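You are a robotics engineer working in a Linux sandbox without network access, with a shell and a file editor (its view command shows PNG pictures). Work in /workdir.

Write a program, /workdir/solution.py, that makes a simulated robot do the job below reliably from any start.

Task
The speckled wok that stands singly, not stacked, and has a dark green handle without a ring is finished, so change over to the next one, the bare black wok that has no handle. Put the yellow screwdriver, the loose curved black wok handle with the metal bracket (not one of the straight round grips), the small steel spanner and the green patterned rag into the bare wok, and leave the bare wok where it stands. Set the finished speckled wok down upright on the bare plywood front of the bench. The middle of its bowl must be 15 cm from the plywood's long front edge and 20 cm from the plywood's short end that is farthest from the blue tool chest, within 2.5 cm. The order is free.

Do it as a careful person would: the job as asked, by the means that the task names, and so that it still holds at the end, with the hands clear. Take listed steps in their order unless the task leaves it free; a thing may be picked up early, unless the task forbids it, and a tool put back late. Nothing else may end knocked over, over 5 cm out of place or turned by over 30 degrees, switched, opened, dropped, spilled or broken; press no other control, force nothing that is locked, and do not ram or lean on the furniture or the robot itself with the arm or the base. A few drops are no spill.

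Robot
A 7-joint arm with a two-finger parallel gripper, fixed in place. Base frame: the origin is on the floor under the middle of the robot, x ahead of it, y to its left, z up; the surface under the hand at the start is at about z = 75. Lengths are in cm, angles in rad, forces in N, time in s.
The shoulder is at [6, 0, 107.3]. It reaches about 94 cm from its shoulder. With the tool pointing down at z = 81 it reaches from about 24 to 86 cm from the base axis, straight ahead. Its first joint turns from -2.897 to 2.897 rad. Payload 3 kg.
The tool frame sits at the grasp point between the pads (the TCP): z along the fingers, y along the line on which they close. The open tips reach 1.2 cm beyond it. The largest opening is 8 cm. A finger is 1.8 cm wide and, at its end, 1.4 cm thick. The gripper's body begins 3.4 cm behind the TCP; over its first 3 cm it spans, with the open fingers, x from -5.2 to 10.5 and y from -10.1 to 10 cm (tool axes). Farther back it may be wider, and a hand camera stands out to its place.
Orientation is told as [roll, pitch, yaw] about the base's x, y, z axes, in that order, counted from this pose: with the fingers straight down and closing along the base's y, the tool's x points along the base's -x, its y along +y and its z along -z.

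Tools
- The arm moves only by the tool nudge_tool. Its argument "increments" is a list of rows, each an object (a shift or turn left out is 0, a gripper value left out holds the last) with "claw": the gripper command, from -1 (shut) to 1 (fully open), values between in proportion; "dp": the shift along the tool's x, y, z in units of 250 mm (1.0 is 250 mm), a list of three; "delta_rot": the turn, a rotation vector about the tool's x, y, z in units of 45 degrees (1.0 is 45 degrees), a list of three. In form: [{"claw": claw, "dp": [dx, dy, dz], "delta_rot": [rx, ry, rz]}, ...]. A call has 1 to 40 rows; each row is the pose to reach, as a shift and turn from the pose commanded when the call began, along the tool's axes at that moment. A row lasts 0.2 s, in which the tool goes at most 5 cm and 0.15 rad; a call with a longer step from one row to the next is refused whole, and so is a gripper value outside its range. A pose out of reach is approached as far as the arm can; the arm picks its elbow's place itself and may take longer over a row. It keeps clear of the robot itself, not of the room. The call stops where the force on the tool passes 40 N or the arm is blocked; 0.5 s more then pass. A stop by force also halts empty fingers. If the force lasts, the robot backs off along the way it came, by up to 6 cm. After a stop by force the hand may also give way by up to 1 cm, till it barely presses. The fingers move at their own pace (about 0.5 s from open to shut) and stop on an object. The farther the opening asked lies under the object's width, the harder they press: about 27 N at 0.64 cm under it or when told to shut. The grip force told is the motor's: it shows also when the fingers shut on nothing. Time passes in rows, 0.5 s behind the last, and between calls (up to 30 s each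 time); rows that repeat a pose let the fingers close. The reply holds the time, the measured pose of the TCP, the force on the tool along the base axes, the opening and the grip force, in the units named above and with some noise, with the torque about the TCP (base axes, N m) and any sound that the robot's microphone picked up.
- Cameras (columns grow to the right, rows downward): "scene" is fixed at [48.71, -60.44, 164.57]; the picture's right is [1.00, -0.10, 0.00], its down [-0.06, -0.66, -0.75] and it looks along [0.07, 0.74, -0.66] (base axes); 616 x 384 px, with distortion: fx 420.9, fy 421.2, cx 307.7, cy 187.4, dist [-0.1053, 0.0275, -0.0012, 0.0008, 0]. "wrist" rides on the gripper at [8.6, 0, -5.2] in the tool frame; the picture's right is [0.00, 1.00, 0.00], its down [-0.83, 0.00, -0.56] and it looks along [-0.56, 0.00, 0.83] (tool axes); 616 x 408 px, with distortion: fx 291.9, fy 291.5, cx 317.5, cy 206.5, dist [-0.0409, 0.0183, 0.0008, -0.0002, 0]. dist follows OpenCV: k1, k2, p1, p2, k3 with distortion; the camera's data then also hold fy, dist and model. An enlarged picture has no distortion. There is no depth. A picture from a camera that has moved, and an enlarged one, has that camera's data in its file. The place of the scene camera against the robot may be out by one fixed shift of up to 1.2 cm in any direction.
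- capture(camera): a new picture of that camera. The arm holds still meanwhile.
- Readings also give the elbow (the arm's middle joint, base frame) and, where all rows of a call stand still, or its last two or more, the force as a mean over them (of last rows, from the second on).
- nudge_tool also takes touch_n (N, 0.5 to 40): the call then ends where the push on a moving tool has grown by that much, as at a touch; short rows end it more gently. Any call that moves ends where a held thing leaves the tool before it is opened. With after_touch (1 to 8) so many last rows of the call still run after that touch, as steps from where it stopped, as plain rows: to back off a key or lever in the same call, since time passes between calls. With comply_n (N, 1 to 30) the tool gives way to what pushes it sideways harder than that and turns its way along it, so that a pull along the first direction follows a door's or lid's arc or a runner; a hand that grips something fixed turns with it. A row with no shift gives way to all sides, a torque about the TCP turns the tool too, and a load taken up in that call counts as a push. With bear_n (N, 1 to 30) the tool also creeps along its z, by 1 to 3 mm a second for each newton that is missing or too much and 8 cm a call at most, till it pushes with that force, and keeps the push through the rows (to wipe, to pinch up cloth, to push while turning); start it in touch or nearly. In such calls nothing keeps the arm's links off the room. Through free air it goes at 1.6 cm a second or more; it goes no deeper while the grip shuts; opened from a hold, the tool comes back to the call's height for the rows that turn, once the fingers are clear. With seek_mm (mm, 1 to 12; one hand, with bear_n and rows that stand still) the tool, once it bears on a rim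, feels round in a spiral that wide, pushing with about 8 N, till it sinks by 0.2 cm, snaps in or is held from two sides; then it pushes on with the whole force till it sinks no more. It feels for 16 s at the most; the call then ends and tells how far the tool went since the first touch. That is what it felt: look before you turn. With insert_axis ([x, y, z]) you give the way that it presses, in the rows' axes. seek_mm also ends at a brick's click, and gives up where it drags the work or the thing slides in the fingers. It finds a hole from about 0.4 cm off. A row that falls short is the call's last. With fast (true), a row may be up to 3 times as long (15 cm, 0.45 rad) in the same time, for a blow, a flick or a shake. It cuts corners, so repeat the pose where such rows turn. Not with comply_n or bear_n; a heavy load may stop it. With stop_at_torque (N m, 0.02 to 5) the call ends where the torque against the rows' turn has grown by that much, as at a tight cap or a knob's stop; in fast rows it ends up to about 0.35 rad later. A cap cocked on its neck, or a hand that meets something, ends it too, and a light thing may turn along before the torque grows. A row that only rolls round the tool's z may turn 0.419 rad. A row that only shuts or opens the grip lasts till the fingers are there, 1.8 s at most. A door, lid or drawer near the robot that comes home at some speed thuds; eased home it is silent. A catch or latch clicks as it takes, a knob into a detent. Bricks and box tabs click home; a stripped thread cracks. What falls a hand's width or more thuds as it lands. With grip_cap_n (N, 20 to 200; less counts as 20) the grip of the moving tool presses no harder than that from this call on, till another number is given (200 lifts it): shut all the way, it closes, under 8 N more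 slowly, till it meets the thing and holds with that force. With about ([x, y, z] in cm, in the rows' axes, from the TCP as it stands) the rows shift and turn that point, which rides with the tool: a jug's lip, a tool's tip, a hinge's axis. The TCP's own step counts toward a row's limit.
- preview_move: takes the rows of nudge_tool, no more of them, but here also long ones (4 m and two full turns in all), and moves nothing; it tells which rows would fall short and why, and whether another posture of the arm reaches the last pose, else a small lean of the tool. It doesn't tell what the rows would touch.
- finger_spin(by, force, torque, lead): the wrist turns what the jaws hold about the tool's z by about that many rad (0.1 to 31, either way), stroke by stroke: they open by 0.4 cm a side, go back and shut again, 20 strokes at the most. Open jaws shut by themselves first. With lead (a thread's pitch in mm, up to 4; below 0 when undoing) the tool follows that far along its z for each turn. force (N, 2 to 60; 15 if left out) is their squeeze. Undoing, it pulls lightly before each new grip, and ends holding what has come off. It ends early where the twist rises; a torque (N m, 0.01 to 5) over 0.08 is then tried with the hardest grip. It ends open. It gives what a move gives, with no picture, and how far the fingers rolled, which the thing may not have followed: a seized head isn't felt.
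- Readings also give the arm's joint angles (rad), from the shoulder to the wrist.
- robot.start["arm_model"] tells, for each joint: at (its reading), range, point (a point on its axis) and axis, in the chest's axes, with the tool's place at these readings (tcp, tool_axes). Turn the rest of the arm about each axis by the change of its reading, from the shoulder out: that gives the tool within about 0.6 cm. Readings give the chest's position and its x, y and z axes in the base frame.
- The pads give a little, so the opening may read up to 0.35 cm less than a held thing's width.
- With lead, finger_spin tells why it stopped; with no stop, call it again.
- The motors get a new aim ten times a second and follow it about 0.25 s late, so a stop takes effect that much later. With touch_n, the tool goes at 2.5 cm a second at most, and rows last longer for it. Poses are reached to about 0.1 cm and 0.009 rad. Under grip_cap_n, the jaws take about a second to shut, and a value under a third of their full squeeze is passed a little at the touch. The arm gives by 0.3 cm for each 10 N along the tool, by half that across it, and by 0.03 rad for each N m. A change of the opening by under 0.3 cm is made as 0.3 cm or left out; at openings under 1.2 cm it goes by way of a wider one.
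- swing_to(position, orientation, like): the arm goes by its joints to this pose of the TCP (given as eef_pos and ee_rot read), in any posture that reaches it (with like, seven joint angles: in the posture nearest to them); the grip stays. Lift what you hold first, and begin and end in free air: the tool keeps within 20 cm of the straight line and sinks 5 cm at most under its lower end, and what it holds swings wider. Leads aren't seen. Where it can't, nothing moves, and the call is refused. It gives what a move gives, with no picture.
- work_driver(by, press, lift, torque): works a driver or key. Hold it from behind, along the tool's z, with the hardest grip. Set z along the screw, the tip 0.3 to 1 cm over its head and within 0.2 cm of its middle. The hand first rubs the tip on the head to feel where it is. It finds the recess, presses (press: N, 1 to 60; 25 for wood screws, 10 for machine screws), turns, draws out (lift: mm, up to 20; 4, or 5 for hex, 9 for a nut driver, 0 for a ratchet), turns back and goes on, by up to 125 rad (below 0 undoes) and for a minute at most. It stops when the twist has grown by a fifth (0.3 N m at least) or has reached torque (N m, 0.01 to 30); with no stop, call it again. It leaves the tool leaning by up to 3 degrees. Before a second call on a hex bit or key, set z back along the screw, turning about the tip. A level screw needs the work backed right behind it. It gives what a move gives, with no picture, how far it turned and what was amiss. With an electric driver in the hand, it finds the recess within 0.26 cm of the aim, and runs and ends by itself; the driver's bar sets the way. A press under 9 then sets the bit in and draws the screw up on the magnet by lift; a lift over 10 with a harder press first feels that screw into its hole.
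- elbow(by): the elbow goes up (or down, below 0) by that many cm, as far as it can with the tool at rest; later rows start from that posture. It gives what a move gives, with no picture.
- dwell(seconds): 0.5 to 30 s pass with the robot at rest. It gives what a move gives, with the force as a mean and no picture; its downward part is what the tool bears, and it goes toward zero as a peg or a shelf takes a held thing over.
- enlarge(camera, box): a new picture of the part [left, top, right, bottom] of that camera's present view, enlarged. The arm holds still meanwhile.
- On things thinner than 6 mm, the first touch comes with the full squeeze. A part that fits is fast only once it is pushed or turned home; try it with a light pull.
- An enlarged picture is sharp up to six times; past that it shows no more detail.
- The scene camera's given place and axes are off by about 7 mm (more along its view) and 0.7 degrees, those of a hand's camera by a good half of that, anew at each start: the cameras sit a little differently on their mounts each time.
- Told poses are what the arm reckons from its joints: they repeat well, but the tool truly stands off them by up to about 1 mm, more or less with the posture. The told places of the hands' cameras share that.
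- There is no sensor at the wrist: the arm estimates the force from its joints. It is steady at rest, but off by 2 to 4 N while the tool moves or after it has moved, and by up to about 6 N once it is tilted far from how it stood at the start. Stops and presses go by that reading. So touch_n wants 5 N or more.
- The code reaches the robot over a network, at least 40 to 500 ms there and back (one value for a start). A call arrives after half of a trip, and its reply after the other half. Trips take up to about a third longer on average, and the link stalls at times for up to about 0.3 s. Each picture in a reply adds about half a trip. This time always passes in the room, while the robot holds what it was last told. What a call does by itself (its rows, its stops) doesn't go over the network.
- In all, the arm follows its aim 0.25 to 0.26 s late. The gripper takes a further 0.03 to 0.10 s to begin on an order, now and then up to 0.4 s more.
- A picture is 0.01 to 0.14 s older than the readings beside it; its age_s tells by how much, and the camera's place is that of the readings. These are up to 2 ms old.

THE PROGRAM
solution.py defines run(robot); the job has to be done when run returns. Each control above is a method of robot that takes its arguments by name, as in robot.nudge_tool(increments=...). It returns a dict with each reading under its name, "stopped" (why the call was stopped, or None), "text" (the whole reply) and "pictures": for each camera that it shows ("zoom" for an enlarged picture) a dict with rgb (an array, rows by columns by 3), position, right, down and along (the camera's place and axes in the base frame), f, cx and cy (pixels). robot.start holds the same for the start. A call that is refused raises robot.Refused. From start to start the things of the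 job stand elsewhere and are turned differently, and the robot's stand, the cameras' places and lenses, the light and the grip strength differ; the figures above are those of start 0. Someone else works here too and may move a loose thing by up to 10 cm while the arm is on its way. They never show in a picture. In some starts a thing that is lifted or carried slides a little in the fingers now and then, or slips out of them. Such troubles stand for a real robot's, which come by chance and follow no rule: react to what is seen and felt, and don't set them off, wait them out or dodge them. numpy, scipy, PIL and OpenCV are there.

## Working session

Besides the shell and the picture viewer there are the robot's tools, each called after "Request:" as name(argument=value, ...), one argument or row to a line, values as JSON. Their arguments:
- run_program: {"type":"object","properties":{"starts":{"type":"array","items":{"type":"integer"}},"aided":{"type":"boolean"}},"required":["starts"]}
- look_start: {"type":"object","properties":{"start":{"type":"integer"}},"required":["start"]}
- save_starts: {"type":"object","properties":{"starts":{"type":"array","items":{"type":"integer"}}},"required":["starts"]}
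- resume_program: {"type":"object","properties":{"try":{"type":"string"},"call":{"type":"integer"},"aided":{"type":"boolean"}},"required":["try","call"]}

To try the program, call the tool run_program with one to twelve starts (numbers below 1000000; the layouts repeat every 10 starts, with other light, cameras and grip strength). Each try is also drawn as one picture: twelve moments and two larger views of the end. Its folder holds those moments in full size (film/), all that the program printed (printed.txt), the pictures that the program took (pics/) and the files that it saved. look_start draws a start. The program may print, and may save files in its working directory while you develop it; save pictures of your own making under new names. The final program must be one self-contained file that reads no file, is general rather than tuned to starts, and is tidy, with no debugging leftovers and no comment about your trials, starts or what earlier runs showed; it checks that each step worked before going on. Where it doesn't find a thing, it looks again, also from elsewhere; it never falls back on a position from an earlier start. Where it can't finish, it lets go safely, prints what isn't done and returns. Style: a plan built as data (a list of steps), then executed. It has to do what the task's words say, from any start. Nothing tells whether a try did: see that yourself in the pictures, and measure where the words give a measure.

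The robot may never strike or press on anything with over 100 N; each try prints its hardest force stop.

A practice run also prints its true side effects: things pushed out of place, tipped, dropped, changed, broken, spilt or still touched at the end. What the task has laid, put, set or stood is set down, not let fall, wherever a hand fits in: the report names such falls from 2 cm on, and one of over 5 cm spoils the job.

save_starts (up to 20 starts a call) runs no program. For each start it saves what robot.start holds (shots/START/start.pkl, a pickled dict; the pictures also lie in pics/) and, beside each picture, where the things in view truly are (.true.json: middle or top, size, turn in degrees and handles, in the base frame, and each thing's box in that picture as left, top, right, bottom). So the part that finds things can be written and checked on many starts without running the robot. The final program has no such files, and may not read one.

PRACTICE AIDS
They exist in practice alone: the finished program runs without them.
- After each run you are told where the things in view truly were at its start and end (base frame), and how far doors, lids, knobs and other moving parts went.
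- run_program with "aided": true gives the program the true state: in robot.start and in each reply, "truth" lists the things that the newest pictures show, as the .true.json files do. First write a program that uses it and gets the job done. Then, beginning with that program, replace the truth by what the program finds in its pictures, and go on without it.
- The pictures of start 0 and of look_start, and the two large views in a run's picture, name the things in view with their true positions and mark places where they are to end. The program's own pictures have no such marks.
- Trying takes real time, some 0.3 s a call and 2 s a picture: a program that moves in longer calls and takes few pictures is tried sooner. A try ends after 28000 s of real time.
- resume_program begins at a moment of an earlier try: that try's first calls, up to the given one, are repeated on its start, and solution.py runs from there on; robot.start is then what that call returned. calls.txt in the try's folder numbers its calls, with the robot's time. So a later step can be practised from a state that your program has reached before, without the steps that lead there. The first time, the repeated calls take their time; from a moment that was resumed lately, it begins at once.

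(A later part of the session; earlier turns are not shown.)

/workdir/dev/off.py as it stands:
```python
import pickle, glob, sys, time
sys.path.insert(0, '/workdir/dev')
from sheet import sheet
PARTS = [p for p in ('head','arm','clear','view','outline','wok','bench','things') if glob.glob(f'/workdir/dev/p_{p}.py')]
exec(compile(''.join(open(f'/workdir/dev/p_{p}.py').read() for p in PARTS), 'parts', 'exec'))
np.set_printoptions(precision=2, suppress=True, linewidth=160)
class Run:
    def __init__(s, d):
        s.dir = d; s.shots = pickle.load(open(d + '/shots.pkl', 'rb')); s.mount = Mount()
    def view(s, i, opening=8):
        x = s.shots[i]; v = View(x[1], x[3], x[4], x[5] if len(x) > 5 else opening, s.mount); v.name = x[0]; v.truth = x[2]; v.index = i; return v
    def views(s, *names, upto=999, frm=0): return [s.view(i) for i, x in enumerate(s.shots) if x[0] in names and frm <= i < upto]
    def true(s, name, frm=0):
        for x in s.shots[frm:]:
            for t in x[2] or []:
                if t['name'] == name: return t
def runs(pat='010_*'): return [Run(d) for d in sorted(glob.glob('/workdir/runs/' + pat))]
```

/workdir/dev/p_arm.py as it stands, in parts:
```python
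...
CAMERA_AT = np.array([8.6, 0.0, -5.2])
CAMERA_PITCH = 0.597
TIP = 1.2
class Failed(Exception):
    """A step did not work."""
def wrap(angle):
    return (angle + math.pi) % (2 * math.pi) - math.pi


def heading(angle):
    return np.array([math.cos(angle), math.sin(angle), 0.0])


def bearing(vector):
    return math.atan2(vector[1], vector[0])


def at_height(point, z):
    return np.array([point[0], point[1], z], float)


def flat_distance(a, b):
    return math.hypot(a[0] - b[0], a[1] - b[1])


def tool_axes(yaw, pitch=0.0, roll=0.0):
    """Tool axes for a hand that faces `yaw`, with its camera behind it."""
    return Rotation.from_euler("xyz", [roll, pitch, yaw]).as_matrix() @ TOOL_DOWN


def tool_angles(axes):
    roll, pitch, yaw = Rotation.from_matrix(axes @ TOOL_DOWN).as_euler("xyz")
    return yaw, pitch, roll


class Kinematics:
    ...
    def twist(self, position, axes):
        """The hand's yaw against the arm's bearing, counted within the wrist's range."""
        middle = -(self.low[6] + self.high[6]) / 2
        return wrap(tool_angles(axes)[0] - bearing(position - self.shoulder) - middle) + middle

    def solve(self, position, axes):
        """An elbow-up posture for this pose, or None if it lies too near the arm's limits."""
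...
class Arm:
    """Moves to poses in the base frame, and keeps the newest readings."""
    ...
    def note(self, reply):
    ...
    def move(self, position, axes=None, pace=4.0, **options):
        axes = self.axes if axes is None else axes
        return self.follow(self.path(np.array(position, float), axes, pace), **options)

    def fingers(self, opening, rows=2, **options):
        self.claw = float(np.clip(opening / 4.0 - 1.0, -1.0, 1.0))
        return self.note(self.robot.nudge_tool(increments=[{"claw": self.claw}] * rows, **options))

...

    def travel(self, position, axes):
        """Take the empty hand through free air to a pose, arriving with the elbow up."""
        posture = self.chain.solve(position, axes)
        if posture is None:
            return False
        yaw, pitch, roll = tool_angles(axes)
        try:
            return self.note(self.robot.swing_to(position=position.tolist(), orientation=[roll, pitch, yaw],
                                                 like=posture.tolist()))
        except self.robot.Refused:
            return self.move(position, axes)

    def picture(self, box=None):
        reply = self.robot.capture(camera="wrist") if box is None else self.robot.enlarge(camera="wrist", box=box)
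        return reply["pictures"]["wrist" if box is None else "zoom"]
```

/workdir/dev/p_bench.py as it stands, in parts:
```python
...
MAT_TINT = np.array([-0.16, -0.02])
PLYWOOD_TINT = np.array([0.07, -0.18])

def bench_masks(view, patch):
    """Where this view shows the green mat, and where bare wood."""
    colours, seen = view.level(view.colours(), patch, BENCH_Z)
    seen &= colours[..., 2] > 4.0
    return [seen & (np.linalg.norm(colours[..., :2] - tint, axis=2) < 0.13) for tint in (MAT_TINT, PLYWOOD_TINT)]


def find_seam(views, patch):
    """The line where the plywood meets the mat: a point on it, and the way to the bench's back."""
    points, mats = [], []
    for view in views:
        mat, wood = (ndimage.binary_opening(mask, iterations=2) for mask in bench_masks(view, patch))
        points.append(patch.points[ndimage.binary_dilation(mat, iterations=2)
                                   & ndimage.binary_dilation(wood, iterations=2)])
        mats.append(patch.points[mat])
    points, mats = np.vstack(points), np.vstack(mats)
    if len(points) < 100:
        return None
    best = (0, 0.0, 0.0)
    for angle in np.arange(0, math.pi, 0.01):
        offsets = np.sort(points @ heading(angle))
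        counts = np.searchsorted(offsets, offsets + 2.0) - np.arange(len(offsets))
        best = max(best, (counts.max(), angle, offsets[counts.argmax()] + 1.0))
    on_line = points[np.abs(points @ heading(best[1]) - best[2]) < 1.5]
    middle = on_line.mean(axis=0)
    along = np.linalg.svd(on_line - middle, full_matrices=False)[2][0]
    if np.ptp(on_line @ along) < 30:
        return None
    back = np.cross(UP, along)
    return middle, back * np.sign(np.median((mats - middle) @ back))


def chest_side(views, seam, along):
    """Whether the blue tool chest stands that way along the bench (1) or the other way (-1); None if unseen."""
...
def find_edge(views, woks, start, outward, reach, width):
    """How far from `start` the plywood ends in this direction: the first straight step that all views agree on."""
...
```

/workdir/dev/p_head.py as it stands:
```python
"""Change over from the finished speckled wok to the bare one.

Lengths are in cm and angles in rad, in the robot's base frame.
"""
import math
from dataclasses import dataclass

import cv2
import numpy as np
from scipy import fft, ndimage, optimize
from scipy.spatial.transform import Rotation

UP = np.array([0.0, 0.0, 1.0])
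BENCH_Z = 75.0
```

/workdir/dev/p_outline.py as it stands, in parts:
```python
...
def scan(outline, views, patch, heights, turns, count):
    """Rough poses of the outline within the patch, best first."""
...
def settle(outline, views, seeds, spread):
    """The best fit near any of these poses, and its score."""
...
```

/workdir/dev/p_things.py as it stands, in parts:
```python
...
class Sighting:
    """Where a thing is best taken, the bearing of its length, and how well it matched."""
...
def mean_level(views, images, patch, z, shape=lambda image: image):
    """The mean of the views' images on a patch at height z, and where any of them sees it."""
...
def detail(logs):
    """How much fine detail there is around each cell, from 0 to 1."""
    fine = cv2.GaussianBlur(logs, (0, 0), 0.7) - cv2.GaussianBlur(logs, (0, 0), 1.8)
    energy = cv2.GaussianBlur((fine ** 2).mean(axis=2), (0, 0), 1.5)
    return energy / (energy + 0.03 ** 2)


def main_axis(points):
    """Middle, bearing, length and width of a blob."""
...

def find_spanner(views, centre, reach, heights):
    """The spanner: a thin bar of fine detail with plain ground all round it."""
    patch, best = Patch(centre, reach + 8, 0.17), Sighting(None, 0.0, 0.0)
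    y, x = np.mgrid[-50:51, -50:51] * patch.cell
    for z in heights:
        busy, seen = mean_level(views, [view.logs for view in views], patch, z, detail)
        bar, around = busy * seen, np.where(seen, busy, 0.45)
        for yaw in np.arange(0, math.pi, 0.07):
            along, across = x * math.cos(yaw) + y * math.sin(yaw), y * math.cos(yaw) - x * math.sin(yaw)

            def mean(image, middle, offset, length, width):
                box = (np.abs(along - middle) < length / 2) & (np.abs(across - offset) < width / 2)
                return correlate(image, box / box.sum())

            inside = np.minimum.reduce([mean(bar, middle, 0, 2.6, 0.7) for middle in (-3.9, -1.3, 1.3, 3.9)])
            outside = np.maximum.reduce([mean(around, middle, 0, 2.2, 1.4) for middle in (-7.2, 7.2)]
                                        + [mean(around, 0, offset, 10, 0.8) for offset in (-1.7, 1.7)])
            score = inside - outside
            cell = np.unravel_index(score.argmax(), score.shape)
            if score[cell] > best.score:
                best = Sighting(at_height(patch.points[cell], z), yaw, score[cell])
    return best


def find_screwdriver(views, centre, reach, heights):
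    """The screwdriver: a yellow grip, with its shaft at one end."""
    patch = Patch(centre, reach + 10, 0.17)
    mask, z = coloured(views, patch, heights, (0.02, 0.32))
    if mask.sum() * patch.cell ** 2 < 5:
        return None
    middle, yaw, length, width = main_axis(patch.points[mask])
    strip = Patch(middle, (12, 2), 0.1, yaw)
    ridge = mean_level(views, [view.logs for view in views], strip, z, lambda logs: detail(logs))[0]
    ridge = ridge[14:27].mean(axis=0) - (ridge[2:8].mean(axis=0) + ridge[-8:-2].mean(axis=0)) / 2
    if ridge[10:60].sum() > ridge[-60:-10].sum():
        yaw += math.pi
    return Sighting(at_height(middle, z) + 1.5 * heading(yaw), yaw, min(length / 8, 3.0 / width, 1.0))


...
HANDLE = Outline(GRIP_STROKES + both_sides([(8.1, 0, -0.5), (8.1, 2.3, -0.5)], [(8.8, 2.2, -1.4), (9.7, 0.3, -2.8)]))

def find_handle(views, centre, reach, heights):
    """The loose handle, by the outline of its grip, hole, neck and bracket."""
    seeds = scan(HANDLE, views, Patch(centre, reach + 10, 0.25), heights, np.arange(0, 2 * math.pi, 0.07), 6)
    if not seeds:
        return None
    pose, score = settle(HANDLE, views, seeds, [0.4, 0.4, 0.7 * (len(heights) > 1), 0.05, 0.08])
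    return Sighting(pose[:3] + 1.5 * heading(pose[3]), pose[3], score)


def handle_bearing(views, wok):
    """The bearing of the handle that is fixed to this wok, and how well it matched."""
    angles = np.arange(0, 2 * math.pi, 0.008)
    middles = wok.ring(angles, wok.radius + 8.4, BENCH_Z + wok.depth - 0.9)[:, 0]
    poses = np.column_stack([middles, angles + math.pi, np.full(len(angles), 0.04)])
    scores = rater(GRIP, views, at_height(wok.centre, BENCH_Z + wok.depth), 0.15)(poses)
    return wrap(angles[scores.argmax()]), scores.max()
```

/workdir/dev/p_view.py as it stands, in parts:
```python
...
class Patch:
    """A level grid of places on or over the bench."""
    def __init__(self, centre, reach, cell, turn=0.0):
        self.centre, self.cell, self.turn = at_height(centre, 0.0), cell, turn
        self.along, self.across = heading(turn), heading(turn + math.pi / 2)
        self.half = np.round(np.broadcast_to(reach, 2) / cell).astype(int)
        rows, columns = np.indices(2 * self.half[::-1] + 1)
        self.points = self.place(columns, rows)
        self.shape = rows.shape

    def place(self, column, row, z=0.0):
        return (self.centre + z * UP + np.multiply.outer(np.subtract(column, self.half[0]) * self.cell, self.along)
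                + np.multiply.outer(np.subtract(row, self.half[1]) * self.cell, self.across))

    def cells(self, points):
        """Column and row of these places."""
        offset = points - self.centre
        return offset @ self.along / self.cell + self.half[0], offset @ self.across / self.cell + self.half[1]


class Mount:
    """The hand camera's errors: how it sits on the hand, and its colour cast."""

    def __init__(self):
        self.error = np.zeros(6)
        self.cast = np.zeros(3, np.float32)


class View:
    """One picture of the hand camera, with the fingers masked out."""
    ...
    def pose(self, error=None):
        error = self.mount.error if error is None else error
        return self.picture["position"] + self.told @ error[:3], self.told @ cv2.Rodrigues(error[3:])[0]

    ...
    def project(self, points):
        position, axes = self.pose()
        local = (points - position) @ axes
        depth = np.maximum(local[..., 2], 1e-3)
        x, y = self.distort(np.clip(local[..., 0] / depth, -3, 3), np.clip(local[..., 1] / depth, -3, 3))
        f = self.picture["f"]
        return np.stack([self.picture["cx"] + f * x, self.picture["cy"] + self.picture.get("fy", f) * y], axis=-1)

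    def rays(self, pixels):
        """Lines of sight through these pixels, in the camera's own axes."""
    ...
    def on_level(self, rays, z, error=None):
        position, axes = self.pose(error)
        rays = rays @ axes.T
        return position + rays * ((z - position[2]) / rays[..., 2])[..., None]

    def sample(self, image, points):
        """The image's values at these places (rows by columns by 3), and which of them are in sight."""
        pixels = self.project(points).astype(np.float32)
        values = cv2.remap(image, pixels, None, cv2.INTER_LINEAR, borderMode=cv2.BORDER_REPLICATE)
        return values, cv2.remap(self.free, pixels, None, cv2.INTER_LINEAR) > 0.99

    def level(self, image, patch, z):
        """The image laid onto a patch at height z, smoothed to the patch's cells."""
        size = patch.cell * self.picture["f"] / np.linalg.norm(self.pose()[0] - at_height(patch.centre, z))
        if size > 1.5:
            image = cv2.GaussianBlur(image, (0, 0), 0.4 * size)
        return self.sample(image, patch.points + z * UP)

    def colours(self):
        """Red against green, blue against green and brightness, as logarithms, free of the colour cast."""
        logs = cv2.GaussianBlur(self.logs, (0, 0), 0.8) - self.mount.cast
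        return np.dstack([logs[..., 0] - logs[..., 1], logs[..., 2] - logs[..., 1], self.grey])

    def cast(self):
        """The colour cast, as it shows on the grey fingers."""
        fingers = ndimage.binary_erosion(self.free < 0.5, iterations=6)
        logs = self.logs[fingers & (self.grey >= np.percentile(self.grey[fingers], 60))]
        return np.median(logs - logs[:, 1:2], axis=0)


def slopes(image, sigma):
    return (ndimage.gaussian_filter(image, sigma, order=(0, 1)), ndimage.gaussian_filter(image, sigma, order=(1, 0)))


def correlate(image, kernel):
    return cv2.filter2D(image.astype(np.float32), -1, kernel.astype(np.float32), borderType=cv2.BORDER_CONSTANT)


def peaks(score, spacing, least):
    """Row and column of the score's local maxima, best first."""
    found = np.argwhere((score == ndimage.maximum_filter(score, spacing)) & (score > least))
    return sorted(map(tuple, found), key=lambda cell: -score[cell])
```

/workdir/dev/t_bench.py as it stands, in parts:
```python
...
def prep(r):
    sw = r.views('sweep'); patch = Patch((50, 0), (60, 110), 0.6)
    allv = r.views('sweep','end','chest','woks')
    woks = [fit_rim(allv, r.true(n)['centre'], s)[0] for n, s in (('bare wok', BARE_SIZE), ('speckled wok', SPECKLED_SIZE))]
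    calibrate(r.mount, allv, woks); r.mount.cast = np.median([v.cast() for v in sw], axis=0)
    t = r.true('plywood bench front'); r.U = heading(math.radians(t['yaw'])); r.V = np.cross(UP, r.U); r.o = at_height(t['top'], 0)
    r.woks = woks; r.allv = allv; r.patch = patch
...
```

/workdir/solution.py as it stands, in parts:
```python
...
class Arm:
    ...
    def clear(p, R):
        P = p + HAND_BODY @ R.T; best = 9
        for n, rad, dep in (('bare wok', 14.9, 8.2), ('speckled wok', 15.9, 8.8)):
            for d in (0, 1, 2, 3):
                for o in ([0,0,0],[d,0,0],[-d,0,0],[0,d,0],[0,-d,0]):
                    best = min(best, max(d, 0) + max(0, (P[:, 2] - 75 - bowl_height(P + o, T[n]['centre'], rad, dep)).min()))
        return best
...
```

```bash
cd /workdir/dev && python3 - <<'E'
s=open('p_things.py').read()
s=s.replace('''    """How much fine detail there is around each cell, from 0 to 1."""''','''    """How much fine detail there is around each cell: 0 on plain ground, about 1 at a strong edge."""''')
s=s.replace("    return energy / (energy + 0.03 ** 2)","    return 0.22 * np.log1p(energy / 0.012 ** 2)")
a=s.index("def find_spanner"); b=s.index("def find_screwdriver")
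s=s[:a]+'''def find_spanner(views, centre, reach, heights):
    """The spanner: a thin bar of fine detail with plain ground all round it."""
    patch, z = Patch(centre, reach + 8.5, 0.17), np.min(heights)
    busy, seen = mean_level(views, [view.logs for view in views], patch, z, detail)
    bar, around = busy * seen, np.where(seen, busy, 0.7)
    y, x = np.mgrid[-50:51, -50:51] * patch.cell
    best = None
    for yaw in np.arange(0, math.pi, 0.07):
        along, across = x * math.cos(yaw) + y * math.sin(yaw), y * math.cos(yaw) - x * math.sin(yaw)

        def mean(image, middle, offset, length, width):
            box = (np.abs(along - middle) < length / 2) & (np.abs(across - offset) < width / 2)
            return correlate(image, box / box.sum())[50:-50, 50:-50]

        inside = [mean(bar, middle, 0, 2.6, 0.8) for middle in (-3.9, -1.3, 1.3, 3.9)]
        outside = ([mean(around, middle, 0, 2.2, 1.2) for middle in (-7.2, 7.2)]
                   + [mean(around, 0, offset, 10, 0.8) for offset in (-1.7, 1.7)])
        score = (np.min(inside, axis=0) + np.mean(inside, axis=0) - np.max(outside, axis=0) - np.mean(outside, axis=0)) / 2
        row, column = np.unravel_index(score.argmax(), score.shape)
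        if best is None or score[row, column] > best.score:
            best = Sighting(patch.place(column + 50, row + 50, z), yaw, score[row, column])
    return best


'''+s[b:]
s=s.replace("at_height(middle, z) + 1.5 * heading(yaw), yaw, min(length","at_height(middle, z) + 0.5 * heading(yaw), yaw, min(length").replace("lambda logs: detail(logs)","detail")
open('p_things.py','w').write(s)
E
cat > t_sp.py <<'E'
from t_th import *
for r in runs():
    prep(r); out=[]
    # views without the spanner on the plywood: false scores
    for nm in (['wok'],['wok2'],['final'],['patterned rag'],['screwdriver'],['wok handle']):
        vs=r.views(*nm)[:2]; c=vs[0].on_level(vs[0].rays([317,170]),75); s=find_spanner(vs,c,15,[75.35]); out.append(f"{nm[0]} {s.score:.2f} ({(s.place-r.o)@r.U:.0f},{(s.place-r.o)@r.V:.0f})")
    vs=r.views('spanner')[:2]; t=r.true('spanner',vs[0].index); s=find_spanner(vs,np.array(t['centre'])+[3,3,0],15,[75.35])
    print(out, f'close {s.score:.2f} {flat_distance(s.place,t["centre"]):.1f}')
    vs=r.views('wok')[:2]+r.views('wok2'); w=r.woks[1]; a,sc=handle_bearing(r.allv,w); print('   handle',round(math.degrees(wrap(a-math.radians(r.true('speckled wok')['yaw'])-math.pi)),1),round(sc,2),'bare',round(handle_bearing(r.allv,r.woks[0])[1],2), 'close',np.round(handle_bearing(vs[:2],w),2), round(a,2))
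E
(python3 t_th.py spanner > /tmp/a.txt 2>&1 &  python3 t_sp.py > /tmp/b.txt 2>&1; wait; cat /tmp/a.txt /tmp/b.txt)
```

```text
spanne 1 wide 0.58 (-28.1 5.0 0.1 68°) 7s | z 0.64 (0.2 -0.1 0.1 4°) 1s | hover 0.61 (-0.3 -0.1 0.1 -4°) 1s | pre 0.73 (-0.5 -0.1 0.1 0°) 1s | placed 0.45 (-0.6 -0.1 0.1 2°) 1s
spanne 2 wide 0.50 (-0.4 0.3 0.1 1°) 8s | z 0.69 (-0.1 0.0 0.1 1°) 1s | hover 0.73 (-0.5 0.1 0.1 1°) 1s | pre 0.80 (0.1 0.1 0.1 1°) 1s | placed 0.47 (-0.4 0.1 0.1 1°) 1s
spanne 4 wide 0.56 (37.9 33.4 0.1 0°) 8s | z 0.68 (0.1 -0.2 0.1 0°) 1s | hover 0.73 (-0.4 -0.0 0.1 0°) 1s | pre 0.75 (-0.2 0.0 0.1 0°) 1s | placed 0.48 (-0.9 -0.2 0.1 -1°) 1s
spanne 6 wide 0.50 (-4.1 -54.9 0.1 42°) 7s | z 0.57 (-0.7 -0.0 0.1 -2°) 1s | hover 0.64 (0.1 -0.1 0.1 -2°) 1s | pre 0.75 (0.1 -0.1 0.1 -2°) 1s | placed 0.48 (0.3 -0.2 0.1 -2°) 1s
spanne 7 wide 0.62 (17.7 29.8 0.1 10°) 8s | z 0.73 (-0.0 0.0 0.1 2°) 1s | hover 0.72 (0.2 -0.0 0.1 -2°) 1s | pre 0.78 (-0.2 -0.1 0.1 -2°) 1s | placed 0.34 (0.1 -0.1 0.1 -4°) 1s
['wok 0.51 (-35,54)', 'wok2 0.89 (-31,44)', 'final 0.79 (-11,9)', 'patterned rag 0.43 (-16,28)', 'screwdriver 0.46 (-35,33)', 'wok handle 0.43 (-16,28)'] close 0.60 0.4
   handle -0.7 0.71 bare 0.16 close [2.62 0.67] 2.62
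['wok 0.49 (-31,16)', 'wok2 0.81 (-30,44)', 'final 0.79 (-12,10)', 'patterned rag 0.43 (-16,28)', 'screwdriver 0.41 (-36,33)', 'wok handle 0.42 (-16,28)'] close 0.59 0.3
   handle -0.5 0.68 bare 0.22 close [1.06 0.7 ] 1.06
['wok 0.26 (-35,28)', 'wok2 0.77 (-24,41)', 'final 0.65 (-13,8)', 'patterned rag 0.42 (-16,28)', 'screwdriver 0.40 (-35,33)', 'wok handle 0.41 (-15,28)'] close 0.57 0.3
   handle -0.6 0.68 bare 0.15 close [1.84 0.62] 1.84
['wok 0.47 (-30,17)', 'wok2 0.72 (-33,44)', 'final 0.75 (-12,10)', 'patterned rag 0.41 (-16,28)', 'screwdriver 0.41 (-36,33)', 'wok handle 0.40 (-16,28)'] close 0.45 0.8
   handle -0.7 0.64 bare 0.15 close [2.62 0.56] 2.62
['wok 0.50 (-32,16)', 'wok2 0.70 (-29,43)', 'final 0.69 (-11,11)', 'patterned rag 0.41 (-16,28)', 'screwdriver 0.40 (-35,33)', 'wok handle 0.38 (-16,28)'] close 0.58 0.1
   handle -0.5 0.68 bare 0.21 close [1.06 0.59] 1.06
```

```bash
cd /workdir/dev && python3 - <<'E'
s=open('p_things.py').read()
a=s.index("def find_spanner"); b=s.index("def find_screwdriver")
s=s[:a]+'''def find_spanner(views, centre, reach, heights):
    """The spanner: a thin bar of fine detail that stands alone, however strictly detail is counted."""
    patch, z = Patch(centre, reach + 7, 0.17), np.min(heights)
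    busy, seen = mean_level(views, [view.logs for view in views], patch, z, detail)
    border, bars = ~ndimage.binary_erosion(seen, iterations=2), []
    for least in np.arange(0.15, 1.1, 0.05):
        labels = ndimage.label(busy > least)[0]
        for label, box in enumerate(ndimage.find_objects(labels), 1):
            blob = labels[box] == label
            if 5 < blob.sum() * patch.cell ** 2 < 30 and not border[box][blob].any():
                middle, yaw, length, width = main_axis(patch.points[box][blob])
                if 9.6 < length < 12 and width < 2.6:
                    bars.append((at_height(middle, z), yaw))
    groups = [[bar for bar in bars if flat_distance(bar[0], place) < 0.8] for place, _ in bars]
    if not groups:
        return None
    group = max(groups, key=len)
    return Sighting(*group[len(group) // 2], min(1.0, len(group) / 6))


'''+s[b:]
open('p_things.py','w').write(s)
s=open('t_sp.py').read().replace("""out.append(f"{nm[0]} {s.score:.2f} ({(s.place-r.o)@r.U:.0f},{(s.place-r.o)@r.V:.0f})")""","""out.append(f"{nm[0]} {s.score:.2f} ({(s.place-r.o)@r.U:.0f},{(s.place-r.o)@r.V:.0f})" if s else '-')""")
s=s[:s.index("    vs=r.views('wok')[:2]+")]
open('t_sp.py','w').write(s)
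E
(python3 t_th.py spanner > /tmp/a.txt 2>&1 &  python3 t_sp.py > /tmp/b.txt 2>&1; wait; cat /tmp/a.txt /tmp/b.txt)
```

```text
spanne 1 wide 1.00 (-0.0 -0.1 0.1 -0°) 1s | z 1.00 (-0.1 -0.0 0.1 -1°) 0s | hover 1.00 (-0.4 -0.0 0.1 -1°) 0s | pre 0.83 (-0.2 -0.2 0.1 1°) 0s | placed 0.33 (-0.6 -0.0 0.1 0°) 0s
spanne 2 wide 1.00 (-0.0 0.2 0.1 0°) 0s | z 1.00 (-0.0 0.1 0.1 -1°) 0s | hover 1.00 (-0.4 0.1 0.1 -0°) 0s | pre 1.00 (-0.0 0.1 0.1 0°) 0s | placed 0.83 (-0.5 0.1 0.1 1°) 0s
spanne 4 wide 0.67 (0.2 -0.1 0.1 1°) 1s | z 1.00 (0.1 -0.2 0.1 -1°) 0s | hover 1.00 (-0.2 -0.1 0.1 -0°) 0s | pre 1.00 (-0.2 -0.1 0.1 -0°) 0s | placed 0.83 (-0.5 -0.1 0.1 0°) 0s
spanne 6 wide 0.67 (0.1 -0.2 0.1 -0°) 0s | z 1.00 (0.2 0.0 0.1 -0°) 0s | hover 1.00 (-0.0 -0.1 0.1 -1°) 0s | pre 1.00 (-0.1 -0.1 0.1 -1°) 0s | placed 0.67 (0.1 -0.2 0.1 -0°) 0s
spanne 7 wide 0.83 (0.2 -0.1 0.1 1°) 0s | z 1.00 (0.1 0.0 0.1 0°) 0s | hover 1.00 (0.1 -0.0 0.1 -1°) 0s | pre 1.00 (0.0 -0.1 0.1 -1°) 0s | placed none
['wok 0.17 (-26,17)', 'wok2 0.17 (-38,18)', 'final 0.17 (-16,-14)', '-', 'screwdriver 0.50 (-36,54)', '-'] close 1.00 0.1
['wok 0.17 (-34,27)', 'wok2 0.17 (-38,17)', 'final 0.17 (-22,-19)', 'patterned rag 0.17 (-2,35)', 'screwdriver 0.50 (-37,54)', 'wok handle 0.17 (-3,36)'] close 1.00 0.1
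['wok 0.33 (-25,17)', 'wok2 0.17 (-38,18)', 'final 0.33 (-11,-8)', '-', 'screwdriver 0.17 (-48,40)', 'wok handle 0.17 (-3,35)'] close 1.00 0.2
['wok 0.33 (-52,41)', '-', '-', '-', '-', '-'] close 1.00 0.2
['-', '-', '-', 'patterned rag 0.17 (-5,10)', 'screwdriver 0.83 (-36,54)', 'wok handle 0.17 (-3,36)'] close 1.00 0.1
```

```bash
cd /workdir/dev && python3 - <<'E'
s=open('p_things.py').read()
s=s.replace('''    patch, z = Patch(centre, reach + 7, 0.17), np.min(heights)
    busy, seen''','''    z = np.min(heights)
    pixel = min((view.pose()[0][2] - z) / view.picture["f"] for view in views)
    patch = Patch(centre, reach + 7, max(pixel, 0.09))
    green = mean_level(views, [view.colours()[..., 0] for view in views], patch, z)[0] < -0.25
    busy, seen''')
s=s.replace("if 5 < blob.sum() * patch.cell ** 2 < 30 and not border[box][blob].any():","if 4 < blob.sum() * patch.cell ** 2 < 30 and not border[box][blob].any() and green[box][blob].mean() < 0.2:")
open('p_things.py','w').write(s)
E
(python3 t_th.py spanner > /tmp/a.txt 2>&1 &  python3 t_sp.py > /tmp/b.txt 2>&1; wait; cat /tmp/a.txt /tmp/b.txt)
```

```text
spanne 1 wide 1.00 (0.0 -0.1 0.1 -0°) 1s | z 1.00 (-0.1 -0.0 0.1 -1°) 0s | hover 1.00 (-0.2 -0.0 0.1 -2°) 0s | pre 1.00 (-0.1 -0.1 0.1 -0°) 0s | placed 1.00 (-0.4 -0.0 0.1 1°) 0s
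spanne 2 wide 1.00 (0.0 0.2 0.1 0°) 1s | z 1.00 (-0.1 0.1 0.1 -1°) 0s | hover 1.00 (-0.5 0.1 0.1 -0°) 0s | pre 1.00 (-0.0 0.1 0.1 0°) 0s | placed 1.00 (-0.4 0.1 0.1 1°) 0s
spanne 4 wide 0.67 (0.2 -0.1 0.1 0°) 1s | z 1.00 (-0.0 -0.1 0.1 -1°) 0s | hover 1.00 (-0.2 -0.1 0.1 -1°) 0s | pre 1.00 (-0.2 -0.1 0.1 -1°) 0s | placed 1.00 (-0.4 -0.0 0.1 0°) 0s
spanne 6 wide 0.67 (0.1 -0.2 0.1 -0°) 1s | z 1.00 (0.2 0.0 0.1 -0°) 0s | hover 1.00 (-0.0 -0.1 0.1 -0°) 0s | pre 1.00 (-0.0 -0.1 0.1 -1°) 0s | placed 1.00 (0.0 -0.2 0.1 0°) 0s
spanne 7 wide 0.83 (0.2 -0.0 0.1 1°) 1s | z 1.00 (0.1 0.0 0.1 0°) 0s | hover 1.00 (0.0 0.0 0.1 -0°) 0s | pre 1.00 (0.0 -0.1 0.1 -1°) 0s | placed 0.83 (0.2 0.0 0.1 0°) 0s
['wok 0.17 (-48,41)', '-', 'final 0.17 (-15,-14)', 'patterned rag 0.17 (-10,45)', 'screwdriver 0.17 (-15,43)', 'wok handle 0.33 (4,30)'] close 1.00 0.1
['-', '-', '-', 'patterned rag 0.17 (-16,14)', 'screwdriver 0.17 (-15,43)', 'wok handle 0.17 (6,45)'] close 1.00 0.1
['wok 0.17 (-45,21)', '-', 'final 0.33 (-11,-8)', 'patterned rag 0.17 (0,13)', 'screwdriver 0.33 (-48,39)', 'wok handle 0.17 (4,30)'] close 1.00 0.2
['wok 0.50 (-26,18)', 'wok2 0.17 (-39,18)', '-', 'patterned rag 0.17 (-10,45)', 'screwdriver 0.17 (-15,43)', 'wok handle 0.17 (8,31)'] close 1.00 0.2
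['wok 0.17 (-29,16)', '-', '-', 'patterned rag 0.17 (-11,28)', '-', 'wok handle 0.17 (-3,35)'] close 1.00 0.1
```

```bash
cd /workdir/dev && cat > p_wok.py <<'E'


# ---------------------------------------------------------------------- woks

BARE_SIZE = (14.8, 8.0)
SPECKLED_SIZE = (15.7, 8.5)
BOWL_RADII = np.array([0.0, 0.38, 0.55, 0.71, 0.84, 0.93, 1.0])
BOWL_HEIGHTS = np.array([0.03, 0.03, 0.15, 0.35, 0.57, 0.8, 1.03])


@dataclass
class Wok:
    """A wok by its rim: middle, radius, height over the bench, the share of it that was seen, the handle's bearing."""
    centre: np.ndarray
    radius: float
    depth: float
    share: float = 0.0
    handle: float = None

    def ring(self, angles, radii, below=0.0):
        spokes = np.column_stack([np.cos(angles), np.sin(angles), np.zeros(len(angles))])
        return at_height(self.centre, BENCH_Z + self.depth - below) + spokes[:, None] * np.reshape(radii, (-1, 1))

    def height(self, points):
        """How high the bowl's inner face and the handle stand over the bench at these places."""
        offsets = points[..., :2] - self.centre[:2]
        share = np.linalg.norm(offsets, axis=-1) / self.radius
        height = np.where(share < 1.025, self.depth * np.interp(share, BOWL_RADII, BOWL_HEIGHTS), 0.0)
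        if self.handle is not None:
            along, across = (offsets @ heading(self.handle + turn)[:2] for turn in (0, math.pi / 2))
            height[(np.abs(along - self.radius - 9) < 9) & (np.abs(across) < 1.6)] = self.depth
        return height


def rim_candidates(views, patch, size):
    """Middles of dark discs of this wok's size, best first."""
    radius, depth = size
    reach = int(radius / patch.cell) + 3
    y, x = np.mgrid[-reach:reach + 1, -reach:reach + 1] * patch.cell
    spoke = np.maximum(np.hypot(x, y), 1e-6)
    ring = np.exp(-0.5 * ((spoke - radius) / 0.45) ** 2)
    ring /= ring.sum()
    votes, weight = np.zeros(patch.shape), np.zeros(patch.shape)
    for view in views:
        grey, seen = view.level(view.grey, patch, BENCH_Z + depth)
        seen = ndimage.binary_erosion(seen, iterations=2)
        gx, gy = (ndimage.gaussian_filter(grey, 1.2, order=order) for order in ((0, 1), (1, 0)))
        scale = seen / (np.hypot(gx, gy) + 0.05)
        votes += correlate(gx * scale, ring * x / spoke) + correlate(gy * scale, ring * y / spoke)
        weight += correlate(seen, ring)
    score = votes / (weight + 0.4)
    return [patch.points[cell] for cell in peaks(score, int(12 / patch.cell), 0.2)[:4]]


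def rim_rays(view, wok, span):
    """Lines of sight to the wok's rim, where the dark bowl ends within `span` of its expected place."""
    angles = np.linspace(0, 2 * math.pi, 120, endpoint=False)
    points = wok.ring(angles, wok.radius + np.arange(-span - 0.4, span + 0.41, 0.04))
    grey, seen = view.sample(view.grey, points)
    rise = ndimage.gaussian_filter1d(grey, 2.0, axis=1, order=1)[:, 10:-10] / 0.04
    crest = rise == ndimage.maximum_filter1d(rise, 7, axis=1)
    crest &= rise > np.maximum(0.8, 0.45 * rise.max(axis=1))[:, None]
    crest[:, [0, -1]] = False
    good = seen.all(axis=1) & crest.any(axis=1)
    return view.rays(view.project(points[good, 10 + crest[good].argmax(axis=1)]).reshape(-1, 2))


def rim_misses(view, rays, x, y, radius, depth, error=None):
    points = view.on_level(rays, BENCH_Z + depth, error)
    return np.hypot(points[:, 0] - x, points[:, 1] - y) - radius


def fit_rim(views, centre, size, free=2):
    """The wok whose rim fits near this place, or None. The first `free` of x, y, radius and depth are fitted."""
    wok = Wok(centre, *size)
    for span in (1.4, 0.7, 0.45):
        edges = [(view, rim_rays(view, wok, span)) for view in views]
        edges = [(view, rays) for view, rays in edges if len(rays) >= 12]
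        if sum(len(rays) for _, rays in edges) < 24:
            return None
        rim = np.array([*wok.centre[:2], wok.radius, wok.depth])

        def misses(values):
            return np.concatenate([rim_misses(view, rays, *values, *rim[free:]) for view, rays in edges]
                                  + [0.1 * (values - rim[:free])])

        fit = optimize.least_squares(misses, rim[:free], loss="cauchy", f_scale=span / 4)
        x, y, radius, depth = *fit.x, *rim[free:]
        wok = Wok(np.array([x, y, 0.0]), radius, depth)
    ring = wok.ring(np.linspace(0, 2 * math.pi, 120, endpoint=False), [wok.radius - 0.9, wok.radius + 0.9])
    in_sight = sum(view.sample(view.grey, ring)[1].all(axis=1).sum() for view, _ in edges)
    wok.share = (np.abs(fit.fun[:-free]) < 0.25).sum() / max(in_sight, 36)
    return wok


def find_woks(views, patch):
    """All woks that stand level on the bench, with the height of their rims measured."""
    woks = []
    for size in (BARE_SIZE, SPECKLED_SIZE):
        for centre in rim_candidates(views, patch, size):
            if all(flat_distance(centre, wok.centre) > 10 for wok in woks):
                wok = fit_rim(views, centre, size, free=4)
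                if wok and wok.share > 0.4 and 13.5 < wok.radius < 17 and 6.5 < wok.depth < 12.5:
                    woks.append(wok)
    return woks


def find_again(views, wok):
    """The same wok where it stood or nearby, or None."""
    size = wok.radius, wok.depth
    fit = fit_rim(views, wok.centre, size)
    if not fit or fit.share < 0.7:
        fits = [fit_rim(views, centre, size) for centre in rim_candidates(views, Patch(wok.centre, 34, 0.5), size)]
        fits = [each for each in fits + [fit] if each and flat_distance(each.centre, wok.centre) < 16]
        fit = max(fits, key=lambda each: each.share, default=None)
    return fit if fit and fit.share > 0.55 else None


def calibrate(mount, views, woks):
    """Find how the camera sits on the hand, from the same rims seen in differently turned views."""
    for span in (1.3, 0.6, 0.4):
        edges = [(index, view, rim_rays(view, wok, span)) for index, wok in enumerate(woks) for view in views]
        edges = [edge for edge in edges if len(edge[2]) >= 25]

        def misses(values):
            error, rims = values[:6], values[6:].reshape(-1, 3)
            return np.concatenate([rim_misses(view, rays, *rims[index], woks[index].depth, error)
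                                   for index, view, rays in edges] + [error[:3] / 3.0, error[3:] / 0.05])

        guess = np.concatenate([mount.error] + [[*wok.centre[:2], wok.radius] for wok in woks])
        scales = [1.0] * 3 + [0.02] * 3 + [1.0] * 3 * len(woks)
        values = optimize.least_squares(misses, guess, loss="soft_l1", f_scale=span / 6, x_scale=scales).x
        mount.error = values[:6]
        for wok, rim in zip(woks, values[6:].reshape(-1, 3)):
            wok.centre, wok.radius = at_height(rim, 0.0), rim[2]
E
cat > p_clear.py <<'E'


# ----------------------------------------------------------------- clearance

def block(xs, ys, z):
    x, y = np.meshgrid(*(np.linspace(low, high, int(high - low) + 2) for low, high in (xs, ys)))
    return np.column_stack([x.ravel(), y.ravel(), np.full(x.size, z)])


HAND_BODY = np.vstack([block((-2.2, 2.2), (-10.1, 10.1), -3.4), block((-3.2, 3.2), (-10.4, 10.4), -7.0),
                       block((-5.2, -2.0), (-2.2, 2.2), -3.6), block((7.0, 10.5), (-1.8, 1.8), -3.8),
                       block((3.0, 12.0), (-1.8, 1.8), -6.5)])


def ground(points, woks):
    """The height of the bench, or of a wok on it, at these places."""
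    return BENCH_Z + np.max([wok.height(points) for wok in woks] + [np.zeros(points.shape[:-1])], axis=0)


def clearance(position, axes, woks):
    """How far, up to 2 cm, the hand's body keeps off these woks on its way down to a pose; below 0 it meets one."""
    body = position + HAND_BODY @ axes.T
    gaps = [(body[:, 2] - ground(body, woks)).min(), 2.0]
    for margin in (0.5, 1.0, 1.5):
        moved = body + margin * np.array([heading(angle) for angle in np.arange(8) * math.pi / 4])[:, None]
        gaps.append(max(margin, (moved[..., 2] - ground(moved, woks)).min()))
    return min(gaps)


def crowding(position, axes, grounds):
    """The share of the hand's body that would be low over something other than bare bench.

    `grounds` pairs each view with the mask of where it shows the bench."""
    body = (position + HAND_BODY @ axes.T)[None]
    free = body[..., 2] > BENCH_Z + 8.0
    for view, bench in grounds:
        values, seen = view.sample(bench, body)
        free |= seen & (values > 0.9)
    return 1.0 - free.mean()
E
python3 - <<'E'
s=open('p_view.py').read()
a=s.index("def slopes"); b=s.index("def correlate"); s=s[:a]+s[b:]
a=s.index("    def cells(self"); b=s.index("class Mount"); s=s[:a].rstrip()+"\n\n\n"+s[b:]
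s=s.replace('''        self.centre, self.cell, self.turn = at_height(centre, 0.0), cell, turn
        self.along, self.across = heading(turn), heading(turn + math.pi / 2)
        self.half = np.round(np.broadcast_to(reach, 2) / cell).astype(int)
        rows, columns = np.indices(2 * self.half[::-1] + 1)
        self.points = self.place(columns, rows)
        self.shape = rows.shape

    def place(self, column, row, z=0.0):
        return (self.centre + z * UP + np.multiply.outer(np.subtract(column, self.half[0]) * self.cell, self.along)
                + np.multiply.outer(np.subtract(row, self.half[1]) * self.cell, self.across))
''','''        self.centre, self.cell, self.turn = at_height(centre, 0.0), cell, turn
        columns, rows = np.round(np.broadcast_to(reach, 2) / cell).astype(int)
        across, along = np.mgrid[-rows:rows + 1, -columns:columns + 1, 0:1][:2] * cell
        self.points = self.centre + along * heading(turn) + across * heading(turn + math.pi / 2)
        self.shape = self.points.shape[:2]
''')
open('p_view.py','w').write(s)
s=open('p_bench.py').read()
s=s.replace('''def bench_masks(view, patch):
    """Where this view shows the green mat, and where bare wood."""
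    colours, seen = view.level(view.colours(), patch, BENCH_Z)
    seen &= colours[..., 2] > 4.0
    return [seen & (np.linalg.norm(colours[..., :2] - tint, axis=2) < 0.13) for tint in (MAT_TINT, PLYWOOD_TINT)]
''','''def bench_masks(colours):
    """Which of these colours are the green mat's, and which are bare wood's."""
    return [(colours[..., 2] > 4.2) & (np.linalg.norm(colours[..., :2] - tint, axis=2) < 0.13)
            for tint in (MAT_TINT, PLYWOOD_TINT)]
''').replace('''        mat, wood = (ndimage.binary_opening(mask, iterations=2) for mask in bench_masks(view, patch))
''','''        colours, seen = view.level(view.colours(), patch, BENCH_Z)
        mat, wood = (ndimage.binary_opening(mask & seen, iterations=2) for mask in bench_masks(colours))
''')
open('p_bench.py','w').write(s)
s=open('p_things.py').read()
s=s.replace("wok.ring(angles, wok.radius + 8.4, BENCH_Z + wok.depth - 0.9)","wok.ring(angles, wok.radius + 8.4, below=0.9)")
a=s.index("def find_handle"); b=s.index("def handle_bearing")
s=s[:a]+'''def find_handle(views, centre, reach, heights, woks):
    """The loose handle, by the outline of its grip, hole, neck and bracket; handles on woks do not count."""
    seeds = scan(HANDLE, views, Patch(centre, reach + 10, 0.25), heights, np.arange(0, 2 * math.pi, 0.07), 8)
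    seeds = [seed for seed in seeds
             if all(flat_distance(seed[:3] + (wok.radius + 8.4) * heading(seed[3]), wok.centre) > 4 for wok in woks)]
    if not seeds:
        return None
    pose, score = settle(HANDLE, views, seeds, [0.4, 0.4, 0.7, 0.05, 0.08])
    return Sighting(pose[:3] + 1.5 * heading(pose[3]), pose[3], score)


'''+s[b:]
for f in ('spanner','screwdriver','rag'): s=s.replace(f"def find_{f}(views, centre, reach, heights):",f"def find_{f}(views, centre, reach, heights, woks):")
open('p_things.py','w').write(s)
s=open('p_arm.py').read()
a=s.index("    def picture(self")
s=s[:a]+'''    def picture(self):
        return self.robot.capture(camera="wrist")["pictures"]["wrist"]
'''
open('p_arm.py','w').write(s)
s=open('off.py').read().replace("('head','arm','clear','view','outline','wok','bench','things')","('head','arm','view','outline','wok','bench','things','clear','scene','job')")
open('off.py','w').write(s)
E
cat > p_scene.py <<'E'


# --------------------------------------------------------------------- scene

GOAL_FROM_FRONT = 15.0
GOAL_FROM_END = 20.0


class Scene:
    """What the hand camera has found out about the bench and what stands on it."""

    def __init__(self, arm):
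        self.arm, self.mount = arm, Mount()
        self.seam = self.back = self.along = self.goal = None
        self.bare = self.finished = None
        self.others, self.overview = [], []

    @property
    def woks(self):
        return [self.bare, self.finished] + self.others

    def view(self):
        return View(self.arm.picture(), self.arm.position, self.arm.axes, self.arm.opening, self.mount)

    def look(self, target, side, tilt, distance):
        """A list with one view of the target, turned by `side` from the arm's bearing; empty if out of reach."""
        for step in range(12):
            yaw = bearing(target - self.arm.chain.shoulder) + side * (1 - step / 14)
            lean = tilt + 0.04 * step
            axes = tool_axes(yaw, CAMERA_PITCH - lean - 0.15)
            position = target + distance * (math.cos(lean) * UP - math.sin(lean) * heading(yaw)) - axes @ CAMERA_AT
            if self.arm.reaches(position, axes):
                self.arm.travel(position, axes)
                return [self.view()]
        return []

    def look_twice(self, target, side, distance):
        """Two views of the target from different sides, the nearer one first."""
        if self.arm.chain.twist(self.arm.position, self.arm.axes) < 0:
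            side = -side
        views = self.look(target, side, 0.3, distance) + self.look(target, -side, 0.3, distance)
        if not views:
            raise Failed("the camera cannot be brought there")
        return views

    def on_bench(self, along, back, z=BENCH_Z):
        """A place counted from the seam's point that is nearest to the robot."""
        return at_height(self.seam + along * self.along + back * self.back, z)

    def survey(self):
        self.find_bench()
        self.identify_woks()
        self.find_goal()

    def find_bench(self):
        """Find the plywood's back seam, and which way along it the tool chest stands."""
        views, line = [], None
        for bearings in ((0.9, 0.0, -0.9), (-1.7, -0.45, 0.45, 1.7)):
            for angle in bearings:
                views += self.look(at_height(self.arm.chain.shoulder, BENCH_Z) + 40 * heading(angle), 0.0, -0.03, 63)
            self.mount.cast = np.median([view.cast() for view in views], axis=0)
            line = find_seam(views, Patch((45, 0), (65, 110), 0.6))
            if line:
                break
        else:
            raise Failed("the plywood was not found")
        point, self.back = line
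        self.seam, self.along = (point @ self.back) * self.back, np.cross(self.back, UP)
        for tilt, behind in ((0.45, -7), (0.7, 10)):
            for way in (1, -1):
                views += self.look(self.on_bench(47 * way, behind), -0.45 * way, tilt, 55)
            side = chest_side(views, self.seam, self.along)
            if side:
                self.along, self.overview = side * self.along, views
                return
        raise Failed("the blue tool chest was not found")

    def identify_woks(self):
        """Tell the bare wok, the finished one and the others apart, and calibrate the camera on their rims."""
        views, patch = self.overview, Patch(self.on_bench(0, 10), (85, 50), 0.6, bearing(self.along))
        for side in (0.6, -0.9, 0.1):
            for wok in find_woks(views, patch):
                views += self.look(at_height(wok.centre, BENCH_Z + 5), side, 0.3, 50)
                side = -side
            plain = [wok for wok in find_woks(views, patch) if wok.radius < 15.25 and handle_bearing(views, wok)[1] < 0.4]
            if not plain:
                continue
            bare = max(plain, key=lambda wok: wok.share)
            bare.depth = BARE_SIZE[1]
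            calibrate(self.mount, views, [bare])
            rest = [wok for wok in find_woks(views, patch) if flat_distance(wok.centre, bare.centre) > 10]
            single = [wok for wok in rest if wok.depth < SPECKLED_SIZE[1] + 1.0 and handle_bearing(views, wok)[1] > 0.4]
            if single:
                finished = max(single, key=lambda wok: wok.share)
                finished.depth = SPECKLED_SIZE[1]
                calibrate(self.mount, views, [bare, finished])
                finished.handle = handle_bearing(views, finished)[0]
                self.bare, self.finished = bare, finished
                self.others = [Wok(wok.centre, wok.radius + 0.7, wok.depth + 0.5) for wok in rest if wok is not finished]
                return
        raise Failed("the two woks were not found")

    def find_goal(self):
        """Measure the finished wok's new place from the plywood's front edge and far end."""
        point, self.back = find_seam(self.overview, Patch(self.seam, (70, 20), 0.6, bearing(self.along)))
        way = np.cross(self.back, UP)
        self.seam, self.along = (point @ self.back) * self.back, way * np.sign(way @ self.along)
        start = self.on_bench(0, -13)
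        for side, distance in ((0.7, 42), (0.3, 48), (1.0, 38)):
            end = find_edge(self.overview, self.woks, start, -self.along, 80, 22)
            middle = start - ((end or 45) - GOAL_FROM_END) * self.along
            views = self.look_twice(middle - 6 * self.along, side, distance)
            self.overview += views
            end = find_edge(views, self.woks, middle, -self.along, 32, 22)
            front = find_edge(views, self.woks, middle, -self.back, 26, 30)
            if end and front and abs(end - GOAL_FROM_END) < 2.5:
                self.goal = at_height(middle + (GOAL_FROM_END - end) * self.along + (GOAL_FROM_FRONT - front) * self.back, 0)
                return
        raise Failed("the plywood's edges were not found")

    def find_finished(self, expected):
        """Look at the finished wok and its handle."""
        views, wok = [], replace(self.finished, centre=expected)
        for side, distance in ((0.6, 42), (0.2, 52)):
            views += self.look_twice(at_height(expected + 5 * heading(wok.handle), BENCH_Z + 7), side, distance)
            for fit in (find_again(views, wok), find_again(views, self.finished)):
                if fit:
                    fit.handle, score = handle_bearing(views, fit)
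                    if score > 0.35:
                        self.finished = fit
                        return fit
        raise Failed("the speckled wok was not found again")

    def find_bare(self):
        """Check the bare wok's place from where the hand is over it, or else from higher up."""
        fit = find_again([self.view()], self.bare)
        if not fit or flat_distance(fit.centre, self.bare.centre) > 1.5:
            yaw = bearing(self.bare.centre - self.arm.chain.shoulder)
            self.arm.go(at_height(self.bare.centre, 108), tool_axes(yaw, 0.35), pace=3)
            fit = find_again([self.view()], self.bare)
        if not fit:
            raise Failed("the bare wok was not found again")
        self.bare = fit
        return fit

    def likely_places(self, thing, hints):
        """Where to look for a thing: at the hints, where the overview shows it, then all over the bench."""
        yield from hints
        seen = thing.find(self.overview, self.on_bench(-5, 4), 42, thing.heights, self.woks)
        if seen:
            yield seen.place
        for along, back in ((0, 8), (15, 20), (-22, -12), (12, -12), (-25, 15), (-38, -5), (36, -10), (36, 15)):
            yield self.on_bench(along, back, BENCH_Z + 3)

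    def locate(self, thing, hints):
        """Search until two close views show the thing; returns the sighting and these views."""
        tried = []
        for place in self.likely_places(thing, hints):
            if any(flat_distance(place, earlier) < 7 for earlier in tried):
                continue
            for _ in range(2):
                tried.append(place)
                views = self.look_twice(place, 1.1, 32)
                seen = thing.find(views, place, 15, thing.heights, self.woks)
                if not seen or seen.score < 0.7 * thing.least:
                    break
                if flat_distance(seen.place, place) < 7:
                    if seen.score >= thing.least:
                        return seen, views
                    break
                place = seen.place
        return None, []
E
cat > p_job.py <<'E'


# ----------------------------------------------------------------------- job

CARRY_Z = 90.0
CLEAR_Z = 98.0
ATTEMPTS = 6


@dataclass
class Thing:
    """How a small thing is found, taken and laid into the bare wok."""
    name: str
    find: Callable
    heights: tuple  # levels at which it is looked for
    least: float  # score from which a sighting counts
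    opening: float  # of the fingers on the way down
    held: tuple  # range of the opening while it is held
    above: float  # height of the grasp over the sighting
    flat: bool  # taken with the finger tips down on its support
    shifts: tuple  # grasps along it, from the sighting
    skews: tuple  # grasps turned from square; the fingers straighten it
    middle: float  # from the sighting to its middle, along it
    lane: float  # its place in the wok, sideways from the middle
    rests: float  # height at which it comes to rest there


class Job:
    """The steps of the job; each checks its own result and raises Failed if it cannot get there."""

    def __init__(self, robot):
        self.arm = Arm(robot)
        self.scene = Scene(self.arm)
        self.taken_from = None

    def let_go(self):
        """Put back what the hand holds, and take the hand up."""
        arm = self.arm
        if self.taken_from and arm.opening > 0.15:
            position, axes = self.taken_from
            if flat_distance(position, arm.position) > 2 and arm.position[2] > CARRY_Z - 1:
                arm.move(at_height(position, CARRY_Z), axes, pace=2)
            arm.move(at_height(arm.position, position[2]), pace=0.3, touch_n=8)
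            arm.fingers(arm.opening + 2.0, rows=3)
        self.taken_from = None
        arm.rise(CLEAR_Z)
        if arm.opening < 7.5:
            arm.fingers(8.0)

    def survey(self):
        self.arm.rise(110)
        self.scene.survey()

    # small things

    def put_in(self, thing):
        """Lay a thing into the bare wok, wherever it is or ends up on the way."""
        hints, blocked, trouble, unconfirmed = [], [], "", None
        for _ in range(ATTEMPTS):
            seen, views = self.scene.locate(thing, hints)
            if not seen:
                raise Failed("it was not found")
            if self.in_bare_wok(seen, views):
                return
            hints = [seen.place]
            try:
                position, axes = self.choose_grasp(thing, seen, views, blocked)
                if not self.approach(thing, seen, position, axes) and not (
                        unconfirmed and flat_distance(unconfirmed.place, seen.place) < 0.6):
                    unconfirmed = seen
                    raise Failed("it is no longer where it was seen")
                blocked.append((position, axes))
                self.take(thing, position, axes)
                blocked.pop()
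                ahead = (seen.place + thing.middle * heading(seen.yaw) - position) @ heading(seen.yaw)
                self.lay(thing, ahead * np.sign(math.cos(seen.yaw - tool_angles(axes)[0])))
                if self.lies_in_wok(thing):
                    return
                hints = [at_height(self.scene.bare.centre, thing.rests)]
            except Failed as failure:
                trouble = str(failure)
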